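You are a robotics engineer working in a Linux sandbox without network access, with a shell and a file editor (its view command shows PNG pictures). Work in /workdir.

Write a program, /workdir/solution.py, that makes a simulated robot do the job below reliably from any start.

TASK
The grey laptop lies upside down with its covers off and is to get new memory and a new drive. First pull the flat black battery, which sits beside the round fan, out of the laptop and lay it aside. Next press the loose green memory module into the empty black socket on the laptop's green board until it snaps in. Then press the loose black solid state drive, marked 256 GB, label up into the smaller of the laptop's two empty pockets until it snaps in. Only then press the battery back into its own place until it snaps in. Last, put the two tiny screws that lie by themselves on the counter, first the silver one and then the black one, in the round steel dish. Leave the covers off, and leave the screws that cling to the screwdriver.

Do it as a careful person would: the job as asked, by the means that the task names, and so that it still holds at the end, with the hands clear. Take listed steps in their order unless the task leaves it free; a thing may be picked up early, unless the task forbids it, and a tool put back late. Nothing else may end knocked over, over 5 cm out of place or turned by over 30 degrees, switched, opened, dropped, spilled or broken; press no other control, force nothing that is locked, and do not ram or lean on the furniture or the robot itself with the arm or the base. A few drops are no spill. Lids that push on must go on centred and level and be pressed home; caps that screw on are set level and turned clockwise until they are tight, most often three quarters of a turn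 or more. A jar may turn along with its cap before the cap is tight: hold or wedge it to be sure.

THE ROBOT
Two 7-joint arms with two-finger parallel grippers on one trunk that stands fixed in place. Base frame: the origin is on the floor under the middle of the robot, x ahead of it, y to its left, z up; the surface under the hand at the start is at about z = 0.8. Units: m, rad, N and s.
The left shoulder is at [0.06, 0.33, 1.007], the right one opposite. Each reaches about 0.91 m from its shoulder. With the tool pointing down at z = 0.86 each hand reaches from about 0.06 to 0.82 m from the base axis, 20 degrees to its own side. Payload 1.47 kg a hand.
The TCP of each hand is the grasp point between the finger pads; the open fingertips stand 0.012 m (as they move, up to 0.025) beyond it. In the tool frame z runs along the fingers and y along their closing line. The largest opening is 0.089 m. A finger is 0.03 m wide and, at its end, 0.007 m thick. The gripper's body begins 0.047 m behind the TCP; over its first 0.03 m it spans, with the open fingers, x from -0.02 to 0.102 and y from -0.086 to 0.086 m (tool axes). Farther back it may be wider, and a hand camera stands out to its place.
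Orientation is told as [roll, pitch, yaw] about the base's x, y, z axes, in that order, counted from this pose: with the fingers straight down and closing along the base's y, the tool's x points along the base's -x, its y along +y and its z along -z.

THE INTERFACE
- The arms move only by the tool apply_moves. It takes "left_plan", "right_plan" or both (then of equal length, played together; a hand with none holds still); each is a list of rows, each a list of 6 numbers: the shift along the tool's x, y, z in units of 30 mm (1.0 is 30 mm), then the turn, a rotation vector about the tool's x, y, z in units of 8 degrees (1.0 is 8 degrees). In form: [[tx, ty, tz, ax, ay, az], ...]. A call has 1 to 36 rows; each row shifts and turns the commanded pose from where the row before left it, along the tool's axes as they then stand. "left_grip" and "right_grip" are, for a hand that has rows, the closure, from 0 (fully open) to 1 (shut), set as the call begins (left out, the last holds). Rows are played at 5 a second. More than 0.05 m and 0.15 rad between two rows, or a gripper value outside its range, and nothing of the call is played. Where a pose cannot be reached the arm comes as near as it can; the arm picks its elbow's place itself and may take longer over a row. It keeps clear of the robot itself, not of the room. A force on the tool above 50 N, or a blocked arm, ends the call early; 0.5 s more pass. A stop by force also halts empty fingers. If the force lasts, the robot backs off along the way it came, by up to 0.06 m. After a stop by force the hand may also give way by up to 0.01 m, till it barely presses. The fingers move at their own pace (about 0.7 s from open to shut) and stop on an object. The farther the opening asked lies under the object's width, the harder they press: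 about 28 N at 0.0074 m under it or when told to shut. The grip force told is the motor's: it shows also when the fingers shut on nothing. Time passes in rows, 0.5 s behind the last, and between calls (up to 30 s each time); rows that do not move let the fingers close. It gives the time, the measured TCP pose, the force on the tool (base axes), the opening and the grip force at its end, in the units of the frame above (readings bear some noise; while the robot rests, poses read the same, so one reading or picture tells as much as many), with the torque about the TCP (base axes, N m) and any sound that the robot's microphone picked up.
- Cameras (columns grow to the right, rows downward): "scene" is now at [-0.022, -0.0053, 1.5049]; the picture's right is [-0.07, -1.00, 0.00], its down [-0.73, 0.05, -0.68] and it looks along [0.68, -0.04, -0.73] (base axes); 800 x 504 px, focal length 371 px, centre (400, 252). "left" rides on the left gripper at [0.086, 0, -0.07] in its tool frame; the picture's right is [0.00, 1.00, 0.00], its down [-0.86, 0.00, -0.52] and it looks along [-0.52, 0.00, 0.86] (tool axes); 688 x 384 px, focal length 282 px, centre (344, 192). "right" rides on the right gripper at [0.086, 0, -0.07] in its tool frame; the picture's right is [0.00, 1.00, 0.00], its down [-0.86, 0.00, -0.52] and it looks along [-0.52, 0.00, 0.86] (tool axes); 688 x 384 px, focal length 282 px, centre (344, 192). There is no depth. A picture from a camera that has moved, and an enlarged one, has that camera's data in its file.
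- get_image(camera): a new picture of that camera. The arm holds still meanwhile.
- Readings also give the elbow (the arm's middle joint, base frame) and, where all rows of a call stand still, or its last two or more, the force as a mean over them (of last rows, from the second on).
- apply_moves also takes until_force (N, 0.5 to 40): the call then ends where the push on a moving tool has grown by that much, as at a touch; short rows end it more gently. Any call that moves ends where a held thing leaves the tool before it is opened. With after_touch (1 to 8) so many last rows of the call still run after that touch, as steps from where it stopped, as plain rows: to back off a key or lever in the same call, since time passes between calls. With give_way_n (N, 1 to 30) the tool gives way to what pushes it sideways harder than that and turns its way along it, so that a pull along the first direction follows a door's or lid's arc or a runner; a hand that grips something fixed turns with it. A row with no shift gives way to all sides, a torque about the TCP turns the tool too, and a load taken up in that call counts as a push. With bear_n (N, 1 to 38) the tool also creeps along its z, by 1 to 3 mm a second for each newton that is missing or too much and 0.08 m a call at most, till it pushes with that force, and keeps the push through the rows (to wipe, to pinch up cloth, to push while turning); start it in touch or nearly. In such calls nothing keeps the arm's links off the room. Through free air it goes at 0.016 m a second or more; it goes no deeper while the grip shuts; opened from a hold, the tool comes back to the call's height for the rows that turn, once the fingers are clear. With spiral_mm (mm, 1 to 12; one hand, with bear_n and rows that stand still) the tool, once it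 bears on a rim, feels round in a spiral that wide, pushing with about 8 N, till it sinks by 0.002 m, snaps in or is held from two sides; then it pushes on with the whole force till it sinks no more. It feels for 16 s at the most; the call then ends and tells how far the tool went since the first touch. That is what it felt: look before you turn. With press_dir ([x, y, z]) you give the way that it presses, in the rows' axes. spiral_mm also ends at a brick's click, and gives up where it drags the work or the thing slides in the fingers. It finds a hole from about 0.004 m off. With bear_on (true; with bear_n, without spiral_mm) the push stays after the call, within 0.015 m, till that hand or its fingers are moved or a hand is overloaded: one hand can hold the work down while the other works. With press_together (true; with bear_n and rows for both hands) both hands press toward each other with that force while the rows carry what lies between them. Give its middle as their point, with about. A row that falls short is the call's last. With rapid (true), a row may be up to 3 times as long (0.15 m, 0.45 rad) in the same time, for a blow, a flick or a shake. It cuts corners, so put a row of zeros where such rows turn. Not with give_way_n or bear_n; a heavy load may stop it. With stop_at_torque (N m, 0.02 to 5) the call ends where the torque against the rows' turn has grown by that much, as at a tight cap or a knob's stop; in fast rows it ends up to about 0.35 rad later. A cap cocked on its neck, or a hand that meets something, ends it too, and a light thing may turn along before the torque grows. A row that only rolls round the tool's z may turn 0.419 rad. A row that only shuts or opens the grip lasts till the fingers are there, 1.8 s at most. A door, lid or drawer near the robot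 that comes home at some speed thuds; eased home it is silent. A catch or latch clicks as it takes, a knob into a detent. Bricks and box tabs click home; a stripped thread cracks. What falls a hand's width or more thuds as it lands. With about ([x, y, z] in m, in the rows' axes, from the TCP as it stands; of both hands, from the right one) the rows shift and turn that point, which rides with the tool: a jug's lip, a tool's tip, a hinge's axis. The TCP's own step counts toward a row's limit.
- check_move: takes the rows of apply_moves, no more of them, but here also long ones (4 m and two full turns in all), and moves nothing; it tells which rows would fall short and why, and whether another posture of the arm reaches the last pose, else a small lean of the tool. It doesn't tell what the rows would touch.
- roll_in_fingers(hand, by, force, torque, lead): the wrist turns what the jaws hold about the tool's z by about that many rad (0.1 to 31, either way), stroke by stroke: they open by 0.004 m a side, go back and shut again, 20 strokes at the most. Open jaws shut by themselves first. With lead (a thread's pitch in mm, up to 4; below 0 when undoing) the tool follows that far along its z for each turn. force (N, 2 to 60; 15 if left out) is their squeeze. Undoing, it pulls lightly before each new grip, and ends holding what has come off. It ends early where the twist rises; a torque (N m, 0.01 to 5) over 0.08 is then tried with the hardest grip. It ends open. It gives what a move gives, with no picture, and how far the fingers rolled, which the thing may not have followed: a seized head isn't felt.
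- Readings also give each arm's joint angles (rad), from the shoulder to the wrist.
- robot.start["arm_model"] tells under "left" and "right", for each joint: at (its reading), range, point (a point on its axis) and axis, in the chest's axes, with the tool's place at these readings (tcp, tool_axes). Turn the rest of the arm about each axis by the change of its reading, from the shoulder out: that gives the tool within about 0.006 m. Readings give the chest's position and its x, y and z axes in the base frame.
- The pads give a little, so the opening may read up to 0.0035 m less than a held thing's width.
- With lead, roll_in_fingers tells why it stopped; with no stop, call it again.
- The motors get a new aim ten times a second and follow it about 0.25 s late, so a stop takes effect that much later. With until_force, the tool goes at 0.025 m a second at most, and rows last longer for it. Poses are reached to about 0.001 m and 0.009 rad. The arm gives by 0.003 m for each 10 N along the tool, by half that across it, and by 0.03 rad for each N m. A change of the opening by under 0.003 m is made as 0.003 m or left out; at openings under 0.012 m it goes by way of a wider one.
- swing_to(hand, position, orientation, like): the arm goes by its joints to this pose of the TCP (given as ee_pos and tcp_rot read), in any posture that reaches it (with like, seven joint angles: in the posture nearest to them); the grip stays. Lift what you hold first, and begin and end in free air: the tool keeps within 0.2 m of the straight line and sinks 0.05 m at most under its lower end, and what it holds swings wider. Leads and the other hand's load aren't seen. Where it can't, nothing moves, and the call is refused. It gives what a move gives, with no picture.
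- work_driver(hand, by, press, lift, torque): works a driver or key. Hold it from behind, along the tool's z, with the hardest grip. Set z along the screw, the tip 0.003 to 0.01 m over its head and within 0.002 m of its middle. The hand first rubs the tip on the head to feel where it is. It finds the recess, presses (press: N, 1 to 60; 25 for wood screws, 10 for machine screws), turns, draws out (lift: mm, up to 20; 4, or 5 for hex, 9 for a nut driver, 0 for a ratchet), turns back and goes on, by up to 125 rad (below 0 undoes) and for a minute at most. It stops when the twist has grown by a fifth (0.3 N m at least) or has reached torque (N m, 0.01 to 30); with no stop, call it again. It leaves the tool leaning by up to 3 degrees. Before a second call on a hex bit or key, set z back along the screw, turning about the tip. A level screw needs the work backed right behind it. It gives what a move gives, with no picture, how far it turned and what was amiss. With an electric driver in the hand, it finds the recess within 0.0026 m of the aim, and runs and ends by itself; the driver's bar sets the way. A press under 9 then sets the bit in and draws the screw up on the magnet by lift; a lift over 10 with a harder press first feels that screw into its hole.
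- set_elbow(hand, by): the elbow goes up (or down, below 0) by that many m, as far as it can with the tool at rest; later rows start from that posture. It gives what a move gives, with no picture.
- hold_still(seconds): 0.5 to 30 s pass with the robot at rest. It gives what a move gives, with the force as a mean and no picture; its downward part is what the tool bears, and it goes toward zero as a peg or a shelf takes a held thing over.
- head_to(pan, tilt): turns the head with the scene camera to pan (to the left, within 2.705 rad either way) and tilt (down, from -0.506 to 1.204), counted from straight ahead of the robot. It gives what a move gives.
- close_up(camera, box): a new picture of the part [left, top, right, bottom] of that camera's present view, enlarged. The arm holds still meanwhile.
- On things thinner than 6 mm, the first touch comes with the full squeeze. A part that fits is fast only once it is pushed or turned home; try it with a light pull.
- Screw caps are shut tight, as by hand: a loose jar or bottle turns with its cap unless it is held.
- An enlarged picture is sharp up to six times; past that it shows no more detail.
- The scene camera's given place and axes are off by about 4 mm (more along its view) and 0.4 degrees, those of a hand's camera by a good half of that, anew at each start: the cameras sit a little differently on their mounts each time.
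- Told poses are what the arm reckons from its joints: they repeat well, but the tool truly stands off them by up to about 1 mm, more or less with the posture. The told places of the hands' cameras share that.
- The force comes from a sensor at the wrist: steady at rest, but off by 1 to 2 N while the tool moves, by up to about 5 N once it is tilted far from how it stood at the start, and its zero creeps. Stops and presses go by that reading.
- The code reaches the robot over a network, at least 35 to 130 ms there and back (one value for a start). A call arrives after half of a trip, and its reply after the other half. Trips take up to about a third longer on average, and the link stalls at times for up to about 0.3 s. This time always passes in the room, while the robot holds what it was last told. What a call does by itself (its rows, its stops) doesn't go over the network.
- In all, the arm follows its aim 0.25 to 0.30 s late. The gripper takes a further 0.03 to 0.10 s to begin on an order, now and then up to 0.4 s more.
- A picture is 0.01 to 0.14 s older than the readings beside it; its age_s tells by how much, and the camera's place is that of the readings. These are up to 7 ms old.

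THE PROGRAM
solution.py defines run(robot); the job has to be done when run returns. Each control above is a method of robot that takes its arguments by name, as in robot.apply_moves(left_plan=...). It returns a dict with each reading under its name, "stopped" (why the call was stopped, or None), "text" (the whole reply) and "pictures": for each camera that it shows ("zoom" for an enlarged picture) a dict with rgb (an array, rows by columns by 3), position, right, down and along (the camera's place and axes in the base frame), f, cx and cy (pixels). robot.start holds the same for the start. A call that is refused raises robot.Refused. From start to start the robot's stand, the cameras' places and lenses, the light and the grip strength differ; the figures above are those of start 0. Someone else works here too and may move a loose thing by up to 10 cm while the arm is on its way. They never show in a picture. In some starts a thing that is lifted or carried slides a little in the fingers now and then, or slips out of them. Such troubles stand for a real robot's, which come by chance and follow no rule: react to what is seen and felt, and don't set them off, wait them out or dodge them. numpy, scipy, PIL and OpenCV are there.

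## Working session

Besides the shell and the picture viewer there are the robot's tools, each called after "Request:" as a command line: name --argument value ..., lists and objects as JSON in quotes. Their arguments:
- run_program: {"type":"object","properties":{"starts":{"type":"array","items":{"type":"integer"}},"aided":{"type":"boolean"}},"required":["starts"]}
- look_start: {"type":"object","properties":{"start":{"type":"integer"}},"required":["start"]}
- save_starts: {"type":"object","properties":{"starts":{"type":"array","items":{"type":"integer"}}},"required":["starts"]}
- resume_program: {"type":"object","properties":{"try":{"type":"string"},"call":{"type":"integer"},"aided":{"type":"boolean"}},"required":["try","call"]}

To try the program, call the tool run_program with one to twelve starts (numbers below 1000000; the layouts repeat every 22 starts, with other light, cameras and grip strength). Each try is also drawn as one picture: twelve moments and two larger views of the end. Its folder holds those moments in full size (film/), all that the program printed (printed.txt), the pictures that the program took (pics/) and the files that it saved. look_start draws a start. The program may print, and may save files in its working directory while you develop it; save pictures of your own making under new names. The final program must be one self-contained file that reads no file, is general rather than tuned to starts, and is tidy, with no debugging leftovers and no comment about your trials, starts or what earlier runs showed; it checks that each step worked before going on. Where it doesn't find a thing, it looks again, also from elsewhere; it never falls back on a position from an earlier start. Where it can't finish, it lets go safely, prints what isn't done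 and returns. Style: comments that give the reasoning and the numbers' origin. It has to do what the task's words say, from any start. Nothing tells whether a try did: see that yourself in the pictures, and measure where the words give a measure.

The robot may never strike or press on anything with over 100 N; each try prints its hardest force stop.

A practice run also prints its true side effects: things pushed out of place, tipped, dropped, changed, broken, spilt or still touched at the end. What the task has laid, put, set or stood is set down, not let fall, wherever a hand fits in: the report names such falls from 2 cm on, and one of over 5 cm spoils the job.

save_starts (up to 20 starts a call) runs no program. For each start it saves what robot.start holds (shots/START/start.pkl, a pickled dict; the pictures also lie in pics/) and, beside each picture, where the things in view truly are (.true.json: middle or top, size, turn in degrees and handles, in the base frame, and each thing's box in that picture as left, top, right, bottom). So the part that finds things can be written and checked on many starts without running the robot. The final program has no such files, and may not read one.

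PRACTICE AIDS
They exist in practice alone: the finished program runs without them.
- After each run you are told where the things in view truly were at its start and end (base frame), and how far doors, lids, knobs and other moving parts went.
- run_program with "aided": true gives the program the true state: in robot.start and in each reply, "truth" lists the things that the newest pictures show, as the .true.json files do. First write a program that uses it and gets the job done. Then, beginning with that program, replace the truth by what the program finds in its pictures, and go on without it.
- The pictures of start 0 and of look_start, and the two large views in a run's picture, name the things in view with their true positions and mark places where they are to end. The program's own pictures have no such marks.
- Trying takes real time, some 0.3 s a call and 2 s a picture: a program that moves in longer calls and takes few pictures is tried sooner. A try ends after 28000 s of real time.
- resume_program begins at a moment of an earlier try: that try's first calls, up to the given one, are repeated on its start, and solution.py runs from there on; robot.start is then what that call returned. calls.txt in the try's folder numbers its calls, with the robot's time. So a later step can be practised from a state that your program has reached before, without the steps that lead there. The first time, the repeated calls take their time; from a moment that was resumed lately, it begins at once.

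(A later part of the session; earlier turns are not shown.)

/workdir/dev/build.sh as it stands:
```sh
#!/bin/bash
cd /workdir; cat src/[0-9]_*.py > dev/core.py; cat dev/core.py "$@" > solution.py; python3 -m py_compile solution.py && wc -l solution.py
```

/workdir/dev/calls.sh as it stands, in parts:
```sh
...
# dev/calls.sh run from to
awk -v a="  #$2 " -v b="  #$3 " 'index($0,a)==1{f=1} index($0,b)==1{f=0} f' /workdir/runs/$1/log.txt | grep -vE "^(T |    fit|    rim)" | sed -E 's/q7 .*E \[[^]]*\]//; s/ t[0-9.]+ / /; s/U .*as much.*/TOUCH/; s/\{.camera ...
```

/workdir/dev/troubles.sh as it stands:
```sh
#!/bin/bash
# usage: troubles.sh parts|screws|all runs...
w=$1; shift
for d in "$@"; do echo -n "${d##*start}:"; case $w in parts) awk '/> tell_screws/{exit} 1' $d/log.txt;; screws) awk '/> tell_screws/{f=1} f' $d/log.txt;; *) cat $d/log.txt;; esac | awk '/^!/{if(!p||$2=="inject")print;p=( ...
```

Request:
run_program --starts '[181,182,183,184,185,186,187,188,189,190,191,192]'

```text
start 181: the program ran to its end; ended at 560 s after 409 calls; force stops 0; side effects: none; picture: runs/027_start181/film.png
truly, at the start (base frame, m): laptop middle [0.504, -0.023, 0.816], turned -85.0 degrees; steel parts dish middle [0.74, -0.12, 0.822], turned -90.0 degrees; cross-head screwdriver middle [0.421, -0.327, 0.81], turned -91.0 degrees; eight gigabyte memory module middle [0.492, -0.302, 0.804], turned -99.0 degrees; cooling fan middle [0.563, -0.152, 0.818], turned to -0.0 degrees (shut 0.0, open 360.0); swivel cap middle [0.419, -0.447, 0.81], turned to 0.0 degrees (shut 0.0, open 360.0); laptop lid middle [0.503, -0.023, 0.805], turned to -0.0 degrees (shut 0.0, open 135.0); laptop battery middle [0.555, -0.061, 0.818], turned -85.0 degrees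; solid state drive middle [0.54, 0.29, 0.803], turned -90.0 degrees
truly, at the end (base frame, m): laptop middle [0.504, -0.023, 0.816], turned -85.0 degrees; laptop screw middle [0.722, -0.108, 0.819], turned 25.0 degrees; steel parts dish middle [0.74, -0.12, 0.822], turned -90.0 degrees; laptop screw middle [0.729, -0.141, 0.819], turned -81.0 degrees; swivel cap middle [0.419, -0.447, 0.81], turned to 0.0 degrees (shut 0.0, open 360.0); cross-head screwdriver middle [0.421, -0.327, 0.81], turned -91.0 degrees; anti-slip mat middle [0.557, -0.539, 0.801], its own corners [[0.417, 0.023, 0.801], [0.399, -1.097, 0.801], [0.697, -1.101, 0.801], [0.715, 0.018, 0.801]], 100% lying open; tester screwdriver middle [0.591, -0.773, 0.809], turned -91.0 degrees; cleaning cloth middle [0.642, 0.738, 0.801], its own corners [[0.524, 0.844, 0.801], [0.534, 0.627, 0.802], [0.754, 0.636, 0.802], [0.744, 0.853, 0.802]], 100% lying open
truly, parts that move: cooling fan turns from 0 (shut) to 360 (open) degrees: -0 at the start, -0 to -0 on the way, 0 at the end; swivel cap turns from 0 (shut) to 360 (open) degrees: 0 at the start, 0 to 0 on the way, 0 at the end; laptop lid turns from 0 (shut) to 135 (open) degrees: -0 at the start, -0 to -0 on the way, -0 at the end; kitchen scale tare button slides from 0 (shut) to 2 (open) mm: -0 at the start, -0 to -0 on the way, -0 at the end; disc tray slides from 0 (shut) to 115 (open) mm: 0 at the start, 0 to 0 on the way, 0 at the end; middle right sliding door slides from 0 (shut) to 500 (open) mm: 0 at the start, 0 to 0 on the way, 0 at the end; middle left sliding door slides from 0 (shut) to 500 (open) mm: 0 at the start, 0 to 0 on the way, 0 at the end
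All steps are done.

start 182: the program ran to its end; ended at 603 s after 460 calls; force stops 2, the hardest at 58 N; side effects: none; picture: runs/027_start182/film.png
truly, at the start (base frame, m): laptop middle [0.454, 0.027, 0.816], turned -85.0 degrees; steel parts dish middle [0.69, -0.07, 0.822], turned -90.0 degrees; eight gigabyte memory module middle [0.442, -0.252, 0.804], turned -99.0 degrees; cooling fan middle [0.513, -0.102, 0.818], turned to -0.0 degrees (shut 0.0, open 360.0); cross-head screwdriver middle [0.371, -0.277, 0.81], turned -91.0 degrees; laptop battery middle [0.505, -0.011, 0.818], turned -85.0 degrees; laptop lid middle [0.453, 0.027, 0.805], turned to -0.0 degrees (shut 0.0, open 135.0); swivel cap middle [0.369, -0.397, 0.81], turned to 0.0 degrees (shut 0.0, open 360.0); solid state drive middle [0.49, 0.34, 0.803], turned -90.0 degrees
truly, at the end (base frame, m): laptop middle [0.455, 0.027, 0.816], turned -84.0 degrees; laptop screw middle [0.67, -0.056, 0.819], turned -92.0 degrees; steel parts dish middle [0.69, -0.07, 0.822], turned -90.0 degrees; laptop screw middle [0.678, -0.091, 0.819], turned -75.0 degrees; swivel cap middle [0.369, -0.397, 0.81], turned to 0.0 degrees (shut 0.0, open 360.0); anti-slip mat middle [0.507, -0.489, 0.801], its own corners [[0.367, 0.073, 0.801], [0.349, -1.047, 0.801], [0.647, -1.051, 0.801], [0.665, 0.068, 0.801]], 100% lying open; cross-head screwdriver middle [0.371, -0.277, 0.81], turned -91.0 degrees; tester screwdriver middle [0.541, -0.723, 0.809], turned -92.0 degrees; cleaning cloth middle [0.592, 0.788, 0.801], its own corners [[0.474, 0.894, 0.801], [0.484, 0.677, 0.802], [0.704, 0.686, 0.802], [0.694, 0.903, 0.802]], 100% lying open
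truly, parts that move: cooling fan turns from 0 (shut) to 360 (open) degrees: -0 at the start, -0 to 0.1 on the way, 0.1 at the end; laptop lid turns from 0 (shut) to 135 (open) degrees: -0 at the start, -0 to -0 on the way, -0 at the end; swivel cap turns from 0 (shut) to 360 (open) degrees: 0 at the start, 0 to 0 on the way, 0 at the end; disc tray slides from 0 (shut) to 115 (open) mm: 0 at the start, 0 to 0 on the way, 0 at the end; middle right sliding door slides from 0 (shut) to 500 (open) mm: 0 at the start, 0 to 0 on the way, 0 at the end
All steps are done.

start 183: the program ran to its end; ended at 580 s after 420 calls; force stops 1, the hardest at 50 N; side effects: none; picture: runs/027_start183/film.png
truly, at the start (base frame, m): laptop middle [0.504, 0.027, 0.816], turned -85.0 degrees; steel parts dish middle [0.74, -0.07, 0.822], turned -90.0 degrees; laptop lid middle [0.503, 0.027, 0.805], turned to -0.0 degrees (shut 0.0, open 135.0); laptop battery middle [0.555, -0.011, 0.818], turned -85.0 degrees; solid state drive middle [0.54, 0.34, 0.803], turned -90.0 degrees; spare screw middle [0.415, -0.186, 0.815], turned 179.0 degrees; cooling fan middle [0.563, -0.102, 0.818], turned to -0.0 degrees (shut 0.0, open 360.0); eight gigabyte memory module middle [0.492, -0.252, 0.804], turned -99.0 degrees; cross-head screwdriver middle [0.421, -0.277, 0.81], turned -91.0 degrees; swivel cap middle [0.419, -0.397, 0.81], turned to 0.0 degrees (shut 0.0, open 360.0)
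truly, at the end (base frame, m): laptop middle [0.506, 0.027, 0.816], turned -84.0 degrees; laptop screw middle [0.719, -0.057, 0.819], turned 11.0 degrees; steel parts dish middle [0.74, -0.07, 0.822], turned -90.0 degrees; laptop screw middle [0.729, -0.09, 0.819], turned -76.0 degrees; swivel cap middle [0.419, -0.397, 0.81], turned to 0.0 degrees (shut 0.0, open 360.0); cross-head screwdriver middle [0.421, -0.277, 0.81], turned -91.0 degrees; anti-slip mat middle [0.557, -0.489, 0.801], its own corners [[0.417, 0.073, 0.801], [0.399, -1.047, 0.801], [0.697, -1.051, 0.801], [0.715, 0.068, 0.801]], 100% lying open; tester screwdriver middle [0.591, -0.723, 0.809], turned -91.0 degrees; spare screw middle [0.414, -0.186, 0.815], turned 179.0 degrees
truly, parts that move: laptop lid turns from 0 (shut) to 135 (open) degrees: -0 at the start, -0 to -0 on the way, -0 at the end; cooling fan turns from 0 (shut) to 360 (open) degrees: -0 at the start, -0 to -0 on the way, 0 at the end; swivel cap turns from 0 (shut) to 360 (open) degrees: 0 at the start, 0 to 0 on the way, 0 at the end; disc tray slides from 0 (shut) to 115 (open) mm: 0 at the start, 0 to 0 on the way, 0 at the end; kitchen scale tare button slides from 0 (shut) to 2 (open) mm: -0 at the start, -0 to -0 on the way, -0 at the end; middle right sliding door slides from 0 (shut) to 500 (open) mm: 0 at the start, 0 to 0 on the way, 0 at the end
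All steps are done.

start 184: the program ran to its end; ended at 647 s after 533 calls; force stops 0; side effects: none; picture: runs/027_start184/film.png
truly, at the start (base frame, m): laptop middle [0.504, -0.023, 0.816], turned -85.0 degrees; steel parts dish middle [0.74, -0.12, 0.822], turned -90.0 degrees; cross-head screwdriver middle [0.421, -0.327, 0.81], turned -91.0 degrees; eight gigabyte memory module middle [0.492, -0.302, 0.804], turned -99.0 degrees; laptop lid middle [0.503, -0.023, 0.805], turned to -0.0 degrees (shut 0.0, open 135.0); solid state drive middle [0.54, 0.29, 0.803], turned -90.0 degrees; cooling fan middle [0.563, -0.152, 0.818], turned to -0.0 degrees (shut 0.0, open 360.0); swivel cap middle [0.419, -0.447, 0.81], turned to 0.0 degrees (shut 0.0, open 360.0); laptop battery middle [0.555, -0.061, 0.818], turned -85.0 degrees
truly, at the end (base frame, m): laptop middle [0.504, -0.023, 0.816], turned -85.0 degrees; laptop screw middle [0.72, -0.108, 0.819], turned -5.0 degrees; steel parts dish middle [0.74, -0.12, 0.822], turned -90.0 degrees; laptop screw middle [0.728, -0.141, 0.819], turned -82.0 degrees; swivel cap middle [0.419, -0.447, 0.81], turned to 0.0 degrees (shut 0.0, open 360.0); eject pin middle [0.448, 0.632, 0.8], turned -55.0 degrees; cross-head screwdriver middle [0.421, -0.327, 0.81], turned -91.0 degrees; anti-slip mat middle [0.557, -0.539, 0.801], its own corners [[0.417, 0.023, 0.801], [0.399, -1.097, 0.801], [0.697, -1.101, 0.801], [0.715, 0.018, 0.801]], 100% lying open; tester screwdriver middle [0.591, -0.773, 0.809], turned -91.0 degrees; cleaning cloth middle [0.642, 0.738, 0.801], its own corners [[0.524, 0.844, 0.801], [0.534, 0.627, 0.802], [0.754, 0.636, 0.802], [0.744, 0.853, 0.802]],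 100% lying open
truly, parts that move: laptop lid turns from 0 (shut) to 135 (open) degrees: -0 at the start, -0 to -0 on the way, -0 at the end; cooling fan turns from 0 (shut) to 360 (open) degrees: -0 at the start, -0 to -0 on the way, 0 at the end; swivel cap turns from 0 (shut) to 360 (open) degrees: 0 at the start, 0 to 0 on the way, 0 at the end; eject key slides from 0 (shut) to 1 (open) mm: -0 at the start, -0 to -0 on the way, -0 at the end; disc tray slides from 0 (shut) to 115 (open) mm: 0 at the start, 0 to 0 on the way, 0 at the end; middle right sliding door slides from 0 (shut) to 500 (open) mm: 0 at the start, 0 to 0 on the way, 0 at the end; middle left sliding door slides from 0 (shut) to 500 (open) mm: 0 at the start, 0 to 0 on the way, 0 at the end
All steps are done.

start 185: the program ran to its end; ended at 555 s after 420 calls; force stops 1, the hardest at 50 N; side effects: none; picture: runs/027_start185/film.png
truly, at the start (base frame, m): laptop middle [0.454, 0.027, 0.816], turned -85.0 degrees; steel parts dish middle [0.69, -0.07, 0.822], turned -90.0 degrees; eight gigabyte memory module middle [0.442, -0.252, 0.804], turned -99.0 degrees; cooling fan middle [0.513, -0.102, 0.818], turned to -0.0 degrees (shut 0.0, open 360.0); cross-head screwdriver middle [0.371, -0.277, 0.81], turned -91.0 degrees; laptop battery middle [0.505, -0.011, 0.818], turned -85.0 degrees; laptop lid middle [0.453, 0.027, 0.805], turned to -0.0 degrees (shut 0.0, open 135.0); swivel cap middle [0.369, -0.397, 0.81], turned to 0.0 degrees (shut 0.0, open 360.0); solid state drive middle [0.49, 0.34, 0.803], turned -90.0 degrees; anti-slip mat middle [0.507, -0.489, 0.801], its own corners [[0.367, 0.073, 0.801], [0.349, -1.047, 0.801], [0.647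, -1.051, 0.801], [0.665, 0.068, 0.801]], 100% lying open
truly, at the end (base frame, m): laptop middle [0.455, 0.025, 0.816], turned -85.0 degrees; laptop screw middle [0.669, -0.058, 0.819], turned -92.0 degrees; steel parts dish middle [0.69, -0.07, 0.822], turned -90.0 degrees; laptop screw middle [0.678, -0.092, 0.819], turned -74.0 degrees; swivel cap middle [0.369, -0.397, 0.81], turned to 0.0 degrees (shut 0.0, open 360.0); anti-slip mat middle [0.507, -0.489, 0.801], its own corners [[0.367, 0.073, 0.801], [0.349, -1.046, 0.801], [0.647, -1.051, 0.801], [0.665, 0.068, 0.801]], 100% lying open; cross-head screwdriver middle [0.371, -0.277, 0.81], turned -91.0 degrees; tester screwdriver middle [0.541, -0.723, 0.809], turned -91.0 degrees; cleaning cloth middle [0.592, 0.788, 0.801], its own corners [[0.474, 0.894, 0.801], [0.484, 0.677, 0.802], [0.704, 0.686, 0.802], [0.694, 0.903, 0.802]], 100% lying open
truly, parts that move: cooling fan turns from 0 (shut) to 360 (open) degrees: -0 at the start, -0 to -0 on the way, 0 at the end; laptop lid turns from 0 (shut) to 135 (open) degrees: -0 at the start, -0 to -0 on the way, -0 at the end; swivel cap turns from 0 (shut) to 360 (open) degrees: 0 at the start, 0 to 0 on the way, 0 at the end; disc tray slides from 0 (shut) to 115 (open) mm: 0 at the start, 0 to 0 on the way, 0 at the end; middle right sliding door slides from 0 (shut) to 500 (open) mm: 0 at the start, 0 to 0 on the way, 0 at the end
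All steps are done.

start 186: the program ran to its end; ended at 563 s after 426 calls; force stops 0; side effects: none; picture: runs/027_start186/film.png
truly, at the start (base frame, m): laptop middle [0.504, 0.027, 0.816], turned -85.0 degrees; steel parts dish middle [0.74, -0.07, 0.822], turned -90.0 degrees; laptop lid middle [0.503, 0.027, 0.805], turned to -0.0 degrees (shut 0.0, open 135.0); solid state drive middle [0.54, 0.34, 0.803], turned -90.0 degrees; laptop battery middle [0.555, -0.011, 0.818], turned -85.0 degrees; cross-head screwdriver middle [0.421, -0.277, 0.81], turned -91.0 degrees; eight gigabyte memory module middle [0.492, -0.252, 0.804], turned -99.0 degrees; cooling fan middle [0.563, -0.102, 0.818], turned to -0.0 degrees (shut 0.0, open 360.0); swivel cap middle [0.419, -0.397, 0.81], turned to 0.0 degrees (shut 0.0, open 360.0)
truly, at the end (base frame, m): laptop middle [0.505, 0.027, 0.816], turned -85.0 degrees; laptop screw middle [0.746, -0.067, 0.817], turned 90.0 degrees; steel parts dish middle [0.74, -0.07, 0.822], turned -90.0 degrees; laptop screw middle [0.724, -0.08, 0.817], turned -76.0 degrees; swivel cap middle [0.419, -0.397, 0.81], turned to 0.0 degrees (shut 0.0, open 360.0); cross-head screwdriver middle [0.421, -0.277, 0.81], turned -91.0 degrees; anti-slip mat middle [0.557, -0.489, 0.801], its own corners [[0.417, 0.073, 0.801], [0.399, -1.047, 0.801], [0.697, -1.051, 0.801], [0.715, 0.068, 0.801]], 100% lying open; tester screwdriver middle [0.591, -0.723, 0.809], turned -91.0 degrees
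truly, parts that move: laptop lid turns from 0 (shut) to 135 (open) degrees: -0 at the start, -0 to -0 on the way, -0 at the end; cooling fan turns from 0 (shut) to 360 (open) degrees: -0 at the start, -0 to 0.2 on the way, 0.2 at the end; swivel cap turns from 0 (shut) to 360 (open) degrees: 0 at the start, 0 to 0 on the way, 0 at the end; disc tray slides from 0 (shut) to 115 (open) mm: 0 at the start, 0 to 0 on the way, 0 at the end; kitchen scale tare button slides from 0 (shut) to 2 (open) mm: -0 at the start, -0 to -0 on the way, -0 at the end; middle right sliding door slides from 0 (shut) to 500 (open) mm: 0 at the start, 0 to 0 on the way, 0 at the end; middle left sliding door slides from 0 (shut) to 500 (open) mm: 0 at the start, 0 to 0 on the way, 0 at the end
All steps are done.

start 187: the program ran to its end; ended at 630 s after 482 calls; force stops 0; side effects: none; picture: runs/027_start187/film.png
truly, at the start (base frame, m): laptop middle [0.504, -0.023, 0.816], turned -85.0 degrees; steel parts dish middle [0.74, -0.12, 0.822], turned -90.0 degrees; eight gigabyte memory module middle [0.492, -0.302, 0.804], turned -99.0 degrees; cooling fan middle [0.563, -0.152, 0.818], turned to -0.0 degrees (shut 0.0, open 360.0); cross-head screwdriver middle [0.421, -0.327, 0.81], turned -91.0 degrees; laptop lid middle [0.503, -0.023, 0.805], turned to -0.0 degrees (shut 0.0, open 135.0); laptop battery middle [0.555, -0.061, 0.818], turned -85.0 degrees; solid state drive middle [0.54, 0.29, 0.803], turned -90.0 degrees; swivel cap middle [0.419, -0.447, 0.81], turned to 0.0 degrees (shut 0.0, open 360.0)
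truly, at the end (base frame, m): laptop middle [0.506, -0.024, 0.816], turned -84.0 degrees; laptop screw middle [0.746, -0.114, 0.817], turned -95.0 degrees; steel parts dish middle [0.74, -0.121, 0.822], turned -89.0 degrees; laptop screw middle [0.719, -0.133, 0.819], turned -130.0 degrees; swivel cap middle [0.419, -0.447, 0.81], turned to 0.0 degrees (shut 0.0, open 360.0); eject pin middle [0.448, 0.632, 0.8], turned -55.0 degrees; cross-head screwdriver middle [0.421, -0.327, 0.81], turned -91.0 degrees; anti-slip mat middle [0.557, -0.539, 0.801], its own corners [[0.417, 0.023, 0.801], [0.399, -1.096, 0.801], [0.697, -1.101, 0.801], [0.715, 0.018, 0.801]], 100% lying open; tester screwdriver middle [0.591, -0.773, 0.809], turned -92.0 degrees; cleaning cloth middle [0.642, 0.738, 0.801], its own corners [[0.524, 0.845, 0.801], [0.534, 0.627, 0.802], [0.753, 0.636, 0.802], [0.744, 0.853, 0.802]], 100% lying open
truly, parts that move: cooling fan turns from 0 (shut) to 360 (open) degrees: -0 at the start, -0 to 0.1 on the way, 0.1 at the end; laptop lid turns from 0 (shut) to 135 (open) degrees: -0 at the start, -0 to -0 on the way, -0 at the end; swivel cap turns from 0 (shut) to 360 (open) degrees: 0 at the start, 0 to 0 on the way, 0 at the end; disc tray slides from 0 (shut) to 115 (open) mm: 0 at the start, 0 to 0 on the way, 0 at the end; middle right sliding door slides from 0 (shut) to 500 (open) mm: 0 at the start, 0 to 0 on the way, 0 at the end; middle left sliding door slides from 0 (shut) to 500 (open) mm: 0 at the start, 0 to 0 on the way, 0 at the end
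All steps are done.

start 188: the program ran to its end; ended at 608 s after 445 calls; force stops 0; side effects: none; picture: runs/027_start188/film.png
truly, at the start (base frame, m): laptop middle [0.454, 0.027, 0.816], turned -85.0 degrees; steel parts dish middle [0.69, -0.07, 0.822], turned -90.0 degrees; eight gigabyte memory module middle [0.442, -0.252, 0.804], turned -99.0 degrees; cross-head screwdriver middle [0.371, -0.277, 0.81], turned -91.0 degrees; cooling fan middle [0.513, -0.102, 0.818], turned to -0.0 degrees (shut 0.0, open 360.0); laptop lid middle [0.453, 0.027, 0.805], turned to -0.0 degrees (shut 0.0, open 135.0); laptop battery middle [0.505, -0.011, 0.818], turned -85.0 degrees; swivel cap middle [0.369, -0.397, 0.81], turned to 0.0 degrees (shut 0.0, open 360.0); solid state drive middle [0.49, 0.34, 0.803], turned -90.0 degrees
truly, at the end (base frame, m): laptop middle [0.455, 0.027, 0.816], turned -85.0 degrees; laptop screw middle [0.67, -0.057, 0.819], turned -3.0 degrees; steel parts dish middle [0.69, -0.07, 0.822], turned -90.0 degrees; laptop screw middle [0.678, -0.092, 0.819], turned -75.0 degrees; swivel cap middle [0.369, -0.397, 0.81], turned to 0.0 degrees (shut 0.0, open 360.0); anti-slip mat middle [0.507, -0.489, 0.801], its own corners [[0.367, 0.073, 0.801], [0.349, -1.047, 0.801], [0.647, -1.051, 0.801], [0.665, 0.068, 0.801]], 100% lying open; cross-head screwdriver middle [0.371, -0.277, 0.81], turned -91.0 degrees; tester screwdriver middle [0.541, -0.723, 0.809], turned -91.0 degrees; cleaning cloth middle [0.592, 0.788, 0.801], its own corners [[0.474, 0.895, 0.801], [0.484, 0.677, 0.802], [0.703, 0.686, 0.802], [0.694, 0.903, 0.802]], 100% lying open
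truly, parts that move: cooling fan turns from 0 (shut) to 360 (open) degrees: -0 at the start, -0 to 0.1 on the way, -0 at the end; laptop lid turns from 0 (shut) to 135 (open) degrees: -0 at the start, -0 to -0 on the way, -0 at the end; swivel cap turns from 0 (shut) to 360 (open) degrees: 0 at the start, 0 to 0 on the way, 0 at the end; disc tray slides from 0 (shut) to 115 (open) mm: 0 at the start, 0 to 0 on the way, 0 at the end; kitchen scale tare button slides from 0 (shut) to 2 (open) mm: -0 at the start, -0 to -0 on the way, -0 at the end; middle right sliding door slides from 0 (shut) to 500 (open) mm: 0 at the start, 0 to 0 on the way, 0 at the end
All steps are done.

start 189: the program ran to its end; ended at 628 s after 463 calls; force stops 0; side effects: none; picture: runs/027_start189/film.png
truly, at the start (base frame, m): laptop middle [0.504, 0.027, 0.816], turned -85.0 degrees; steel parts dish middle [0.74, -0.07, 0.822], turned -90.0 degrees; eight gigabyte memory module middle [0.492, -0.252, 0.804], turned -99.0 degrees; cross-head screwdriver middle [0.421, -0.277, 0.81], turned -91.0 degrees; cooling fan middle [0.563, -0.102, 0.818], turned to -0.0 degrees (shut 0.0, open 360.0); laptop battery middle [0.555, -0.011, 0.818], turned -85.0 degrees; laptop lid middle [0.503, 0.027, 0.805], turned to -0.0 degrees (shut 0.0, open 135.0); swivel cap middle [0.419, -0.397, 0.81], turned to 0.0 degrees (shut 0.0, open 360.0); anti-slip mat middle [0.557, -0.489, 0.801], its own corners [[0.417, 0.073, 0.801], [0.399, -1.047, 0.801], [0.697, -1.051, 0.801], [0.715, 0.068, 0.801]], 100% lying open; solid state drive middle [0.54, 0.34, 0.803], turned -90.0 degrees
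truly, at the end (base frame, m): laptop middle [0.505, 0.027, 0.816], turned -85.0 degrees; laptop screw middle [0.745, -0.067, 0.817], turned -129.0 degrees; steel parts dish middle [0.74, -0.07, 0.822], turned -91.0 degrees; laptop screw middle [0.72, -0.081, 0.819], turned -74.0 degrees; swivel cap middle [0.419, -0.397, 0.81], turned to 0.0 degrees (shut 0.0, open 360.0); cross-head screwdriver middle [0.421, -0.277, 0.81], turned -91.0 degrees; anti-slip mat middle [0.557, -0.489, 0.801], its own corners [[0.417, 0.073, 0.801], [0.399, -1.047, 0.801], [0.697, -1.051, 0.801], [0.715, 0.068, 0.801]], 100% lying open; tester screwdriver middle [0.591, -0.723, 0.809], turned -92.0 degrees
truly, parts that move: cooling fan turns from 0 (shut) to 360 (open) degrees: -0 at the start, -0 to -0 on the way, 0 at the end; laptop lid turns from 0 (shut) to 135 (open) degrees: -0 at the start, -0 to -0 on the way, -0 at the end; swivel cap turns from 0 (shut) to 360 (open) degrees: 0 at the start, 0 to 0 on the way, 0 at the end; disc tray slides from 0 (shut) to 115 (open) mm: 0 at the start, 0 to 0 on the way, 0 at the end; kitchen scale tare button slides from 0 (shut) to 2 (open) mm: -0 at the start, -0 to -0 on the way, -0 at the end; middle right sliding door slides from 0 (shut) to 500 (open) mm: 0 at the start, 0 to 0 on the way, 0 at the end; middle left sliding door slides from 0 (shut) to 500 (open) mm: 0 at the start, 0 to 0 on the way, 0 at the end
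All steps are done.

start 190: the program ran to its end; ended at 636 s after 487 calls; force stops 1, the hardest at 50 N; side effects: none; picture: runs/027_start190/film.png
truly, at the start (base frame, m): laptop middle [0.504, -0.023, 0.816], turned -85.0 degrees; steel parts dish middle [0.74, -0.12, 0.822], turned -90.0 degrees; laptop lid middle [0.503, -0.023, 0.805], turned to -0.0 degrees (shut 0.0, open 135.0); cooling fan middle [0.563, -0.152, 0.818], turned to -0.0 degrees (shut 0.0, open 360.0); laptop battery middle [0.555, -0.061, 0.818], turned -85.0 degrees; eight gigabyte memory module middle [0.492, -0.302, 0.804], turned -99.0 degrees; cross-head screwdriver middle [0.421, -0.327, 0.81], turned -91.0 degrees; solid state drive middle [0.54, 0.29, 0.803], turned -90.0 degrees
truly, at the end (base frame, m): laptop middle [0.503, -0.025, 0.816], turned -85.0 degrees; laptop screw middle [0.72, -0.106, 0.819], turned -93.0 degrees; steel parts dish middle [0.74, -0.12, 0.822], turned -90.0 degrees; laptop screw middle [0.728, -0.142, 0.819], turned -80.0 degrees; swivel cap middle [0.419, -0.447, 0.81], turned to 0.0 degrees (shut 0.0, open 360.0); cross-head screwdriver middle [0.421, -0.327, 0.81], turned -91.0 degrees; anti-slip mat middle [0.557, -0.539, 0.801], its own corners [[0.417, 0.023, 0.801], [0.399, -1.096, 0.801], [0.697, -1.101, 0.801], [0.715, 0.018, 0.801]], 100% lying open; tester screwdriver middle [0.591, -0.773, 0.809], turned -91.0 degrees; cleaning cloth middle [0.642, 0.738, 0.801], its own corners [[0.524, 0.844, 0.801], [0.534, 0.627, 0.802], [0.754, 0.636, 0.802], [0.744, 0.853, 0.802]], 100% lying open
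truly, parts that move: laptop lid turns from 0 (shut) to 135 (open) degrees: -0 at the start, -0 to -0 on the way, -0 at the end; cooling fan turns from 0 (shut) to 360 (open) degrees: -0 at the start, -0 to -0 on the way, 0 at the end; swivel cap turns from 0 (shut) to 360 (open) degrees: 0 at the start, 0 to 0 on the way, 0 at the end; disc tray slides from 0 (shut) to 115 (open) mm: 0 at the start, 0 to 0 on the way, 0 at the end; middle right sliding door slides from 0 (shut) to 500 (open) mm: 0 at the start, 0 to 0 on the way, 0 at the end; middle left sliding door slides from 0 (shut) to 500 (open) mm: 0 at the start, 0 to 0 on the way, 0 at the end
All steps are done.

start 191: the program ran to its end; ended at 746 s after 534 calls; force stops 2, the hardest at 50 N; side effects: none; picture: runs/027_start191/film.png
truly, at the start (base frame, m): laptop middle [0.454, 0.027, 0.816], turned -85.0 degrees; steel parts dish middle [0.69, -0.07, 0.822], turned -90.0 degrees; eight gigabyte memory module middle [0.442, -0.252, 0.804], turned -99.0 degrees; cross-head screwdriver middle [0.371, -0.277, 0.81], turned -91.0 degrees; cooling fan middle [0.513, -0.102, 0.818], turned to -0.0 degrees (shut 0.0, open 360.0); swivel cap middle [0.369, -0.397, 0.81], turned to 0.0 degrees (shut 0.0, open 360.0); laptop battery middle [0.505, -0.011, 0.818], turned -85.0 degrees; laptop lid middle [0.453, 0.027, 0.805], turned to -0.0 degrees (shut 0.0, open 135.0); solid state drive middle [0.49, 0.34, 0.803], turned -90.0 degrees; anti-slip mat middle [0.507, -0.489, 0.801], its own corners [[0.367, 0.073, 0.801], [0.349, -1.047, 0.801], [0.647, -1.051, 0.801], [0.665, 0.068, 0.801]], 100% lying open
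truly, at the end (base frame, m): laptop middle [0.454, 0.027, 0.816], turned -85.0 degrees; laptop screw middle [0.67, -0.058, 0.819], turned -3.0 degrees; steel parts dish middle [0.69, -0.071, 0.822], turned -90.0 degrees; laptop screw middle [0.677, -0.092, 0.819], turned -75.0 degrees; swivel cap middle [0.369, -0.396, 0.81], turned to 0.0 degrees (shut 0.0, open 360.0); anti-slip mat middle [0.507, -0.489, 0.801], its own corners [[0.367, 0.073, 0.801], [0.348, -1.046, 0.801], [0.646, -1.051, 0.801], [0.665, 0.068, 0.801]], 100% lying open; cross-head screwdriver middle [0.371, -0.277, 0.81], turned -91.0 degrees; tester screwdriver middle [0.541, -0.722, 0.809], turned -92.0 degrees; cleaning cloth middle [0.592, 0.788, 0.801], its own corners [[0.474, 0.894, 0.801], [0.484, 0.677, 0.802], [0.704, 0.686, 0.802], [0.694, 0.903, 0.802]], 100% lying open
truly, parts that move: cooling fan turns from 0 (shut) to 360 (open) degrees: -0 at the start, -0 to -0 on the way, 0 at the end; swivel cap turns from 0 (shut) to 360 (open) degrees: 0 at the start, 0 to 0 on the way, 0 at the end; laptop lid turns from 0 (shut) to 135 (open) degrees: -0 at the start, -0 to -0 on the way, -0 at the end; eject key slides from 0 (shut) to 1 (open) mm: -0 at the start, -0 to -0 on the way, -0 at the end; disc tray slides from 0 (shut) to 115 (open) mm: 0 at the start, 0 to 0 on the way, 0 at the end; middle right sliding door slides from 0 (shut) to 500 (open) mm: 0 at the start, 0 to 0 on the way, 0 at the end
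All steps are done.

start 192: the program ran to its end; ended at 575 s after 423 calls; force stops 0; side effects: none; picture: runs/027_start192/film.png
truly, at the start (base frame, m): laptop middle [0.504, 0.027, 0.816], turned -85.0 degrees; steel parts dish middle [0.74, -0.07, 0.822], turned -90.0 degrees; eight gigabyte memory module middle [0.492, -0.252, 0.804], turned -99.0 degrees; cross-head screwdriver middle [0.421, -0.277, 0.81], turned -91.0 degrees; cooling fan middle [0.563, -0.102, 0.818], turned to -0.0 degrees (shut 0.0, open 360.0); laptop battery middle [0.555, -0.011, 0.818], turned -85.0 degrees; laptop lid middle [0.503, 0.027, 0.805], turned to -0.0 degrees (shut 0.0, open 135.0); swivel cap middle [0.419, -0.397, 0.81], turned to 0.0 degrees (shut 0.0, open 360.0); solid state drive middle [0.54, 0.34, 0.803], turned -90.0 degrees
truly, at the end (base frame, m): laptop middle [0.506, 0.027, 0.816], turned -84.0 degrees; laptop screw middle [0.747, -0.067, 0.817], turned 98.0 degrees; steel parts dish middle [0.74, -0.07, 0.822], turned -90.0 degrees; laptop screw middle [0.719, -0.082, 0.819], turned -127.0 degrees; swivel cap middle [0.419, -0.397, 0.81], turned to 0.0 degrees (shut 0.0, open 360.0); eject pin middle [0.448, 0.682, 0.8], turned -55.0 degrees; cross-head screwdriver middle [0.421, -0.277, 0.81], turned -91.0 degrees; anti-slip mat middle [0.557, -0.489, 0.801], its own corners [[0.417, 0.073, 0.801], [0.399, -1.047, 0.801], [0.697, -1.051, 0.801], [0.715, 0.069, 0.801]], 100% lying open; tester screwdriver middle [0.591, -0.723, 0.809], turned -91.0 degrees
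truly, parts that move: cooling fan turns from 0 (shut) to 360 (open) degrees: -0 at the start, -0 to -0 on the way, 0 at the end; laptop lid turns from 0 (shut) to 135 (open) degrees: -0 at the start, -0 to -0 on the way, -0 at the end; swivel cap turns from 0 (shut) to 360 (open) degrees: 0 at the start, 0 to 0 on the way, 0 at the end; eject key slides from 0 (shut) to 1 (open) mm: -0 at the start, -0 to -0 on the way, -0 at the end; disc tray slides from 0 (shut) to 115 (open) mm: 0 at the start, 0 to 0 on the way, 0 at the end; kitchen scale tare button slides from 0 (shut) to 2 (open) mm: -0 at the start, -0 to -0 on the way, -0 at the end; middle right sliding door slides from 0 (shut) to 500 (open) mm: 0 at the start, 0 to 0 on the way, 0 at the end; middle left sliding door slides from 0 (shut) to 500 (open) mm: 0 at the start, 0 to 0 on the way, 0 at the end
All steps are done.
```

```bash
cd /workdir; dev/build.sh; dev/troubles.sh all runs/027_* | cut -c1-240 | sed 's/=> All steps are done.//'
```

```text
1346 solution.py
181: 
182: press_home STOP 58 N; carry SLIP; press_home STOP 51 N; 
183: press_home STOP 50 N; 
184: 
185: press_home STOP 50 N; 
186: 
187: carry SLIP; 
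188: 
189: carry SLIP; 
190: press_home STOP 50 N; 
191: take SLIP;2x take a finger lands on something beside battery;2x press_home STOP 50 N; 
192: 
```

```bash
cd /workdir && for d in runs/02[457]_*; do echo -n "${d##*start}:"; awk '/> tell_screws/{f=1} /> clear_away/{exit} f' $d/log.txt | grep "< screw_at" | sed -E 's/.*None/./; s/.*, ([0-9]+)\)$/(\1)/' | tr -d '\n'; echo -n " "; done; echo; awk '/> fit_in battery/{f=1} /> tell_screws/{exit} f' runs/027_start191/log.txt | grep -cE "lands"; grep -m3 -B7 "take TROUBLE" runs/027_start191/log.txt | grep -vE "^    fit|close_up|^> " | sed -E 's/q7 .*E \[[^]]*\]//; s/ t[0-9.]+ / /' | tr -s ' ' | cut -c1-110
```

```text
147:(65)(156) 148:(91)(164) 149:(86).(181) 150:.(71)(152) 151:(79)(175) 152:(83)(161) 153:(58)(161) 154:(77)(153) 155:(68)(146) 156:(90)...(195) 157:(78)(184) 158:(71)(149) 159:(85).(151) 160:(187)(80) 161:(81)(174) 162:(83)(157) 163:(53).(114) 164:(78)..(187) 165:(166)(66) 166:(54)(149) 167:(90).(187) 168:(59)(166) 169:(54)(137) 170:(83).(162) 181:(89)(129) 182:(80)(188) 183:(61)(123) 184:(100)......(165) 185:(72)(163) 186:(64)(164) 187:(91).(182) 188:(49)(142) 189:(95).(167) 190:(81)...(193) 191:(50)(145) 192:(90)(183) 
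0
 #142 r n4 [507. -11.4 843.5] [-0.4 -0.1 95.3] F [0.4, -0.1, -0.1] w 64.6 
 #143 r n1 [506.4 -12.2 843.3] [-0.1 0.1 95. ] F [0.5, 0.5, 0.3] w 64.6 
 #144 r n11 [506.3 -12. 838.1] [-0.1 0.1 95.1] F [0.5, 0.3, 0.1] w 64.6 U 
 #145 r n1 [506.4 -12.1 838.2] [-0.1 0.1 95. ] F [0.5, 0.4, 0.1] w 64.6 
 #146 r n3 [506.8 -12. 838.3] [ 0. 0.1 94.6] F [0.6, 0.4, 0.0] w 56.3 
 #147 r n2 [506.6 -12.7 839. ] [-0.2 0.4 94.4] F [0.7, 1.5, -9.3] w 56.0 
 #148 r n2 [507.3 -11.8 848.7] [ 0.1 0.1 94.6] F [0.4, 0.2, -0.3] w 45.4 ): the held thing left the tool; the 
! take TROUBLE stopped in row 2 (right hand): the held thing left the tool; the commanded pose is now the meas
--
< glance battery inhand [-24.6 0.8 -52.2] [ -0.4 0.1 -90.1] seat [-0.5 0.9 -0.1] [0. 0. 0.]
 #173 r n4 [504.6 11.8 843.6] [ 0. 0.1 95. ] F [0.4, 0.3, 0.1] w 65.6 
 #174 r n1 [503.5 13. 842.8] [ 0. 0.1 94.4] F [0.4, 0.3, 0.0] w 65.6 
 #175 r n1 [504.6 13.1 844.2] [ 0. 0.1 95. ] F [0.4, 0.3, 0.0] w 65.6 
 #176 r n1 [503.7 12.6 842.8] [-0.1 -0.3 94.4] F [0.8, 0.1, -0.3] w 65.6 
 #177 r n11 [503.8 12.7 839.8] [ 0. -0.4 94.5] F [0.7, 0.1, 0.9] w 65.6 U d): the force on the tool changed by
! take TROUBLE a finger lands on something beside the battery
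--
< glance battery inhand [ 22.9 -1.2 -52.9] [ -0.2 0.2 -90.1] seat [-0.1 0.8 -0.2] [0. 0. 0.2]
 #200 r n4 [507.6 -35.6 843.4] [-0.1 0.3 94.9] F [0.5, 0.3, 0.0] w 65.6 
 #201 r n1 [508.7 -35.5 843.7] [-0.2 -0.2 94.9] F [0.4, 0.2, 0.0] w 65.6 
 #202 r n1 [509.2 -35.6 842.6] [ 0.3 -0.2 94.4] F [0.4, 0.1, 0.2] w 65.6 
 #203 r n1 [507.5 -35.6 843.5] [-0.1 0.3 94.9] F [0.5, 0.2, 0.0] w 65.6 
 #204 r n11 [507.3 -35.1 842.7] [-0.3 0.3 94.8] F [-0.1, -0.3, 2.4] w 65.9 U ): the force on the tool changed 
! take TROUBLE a finger lands on something beside the battery
```

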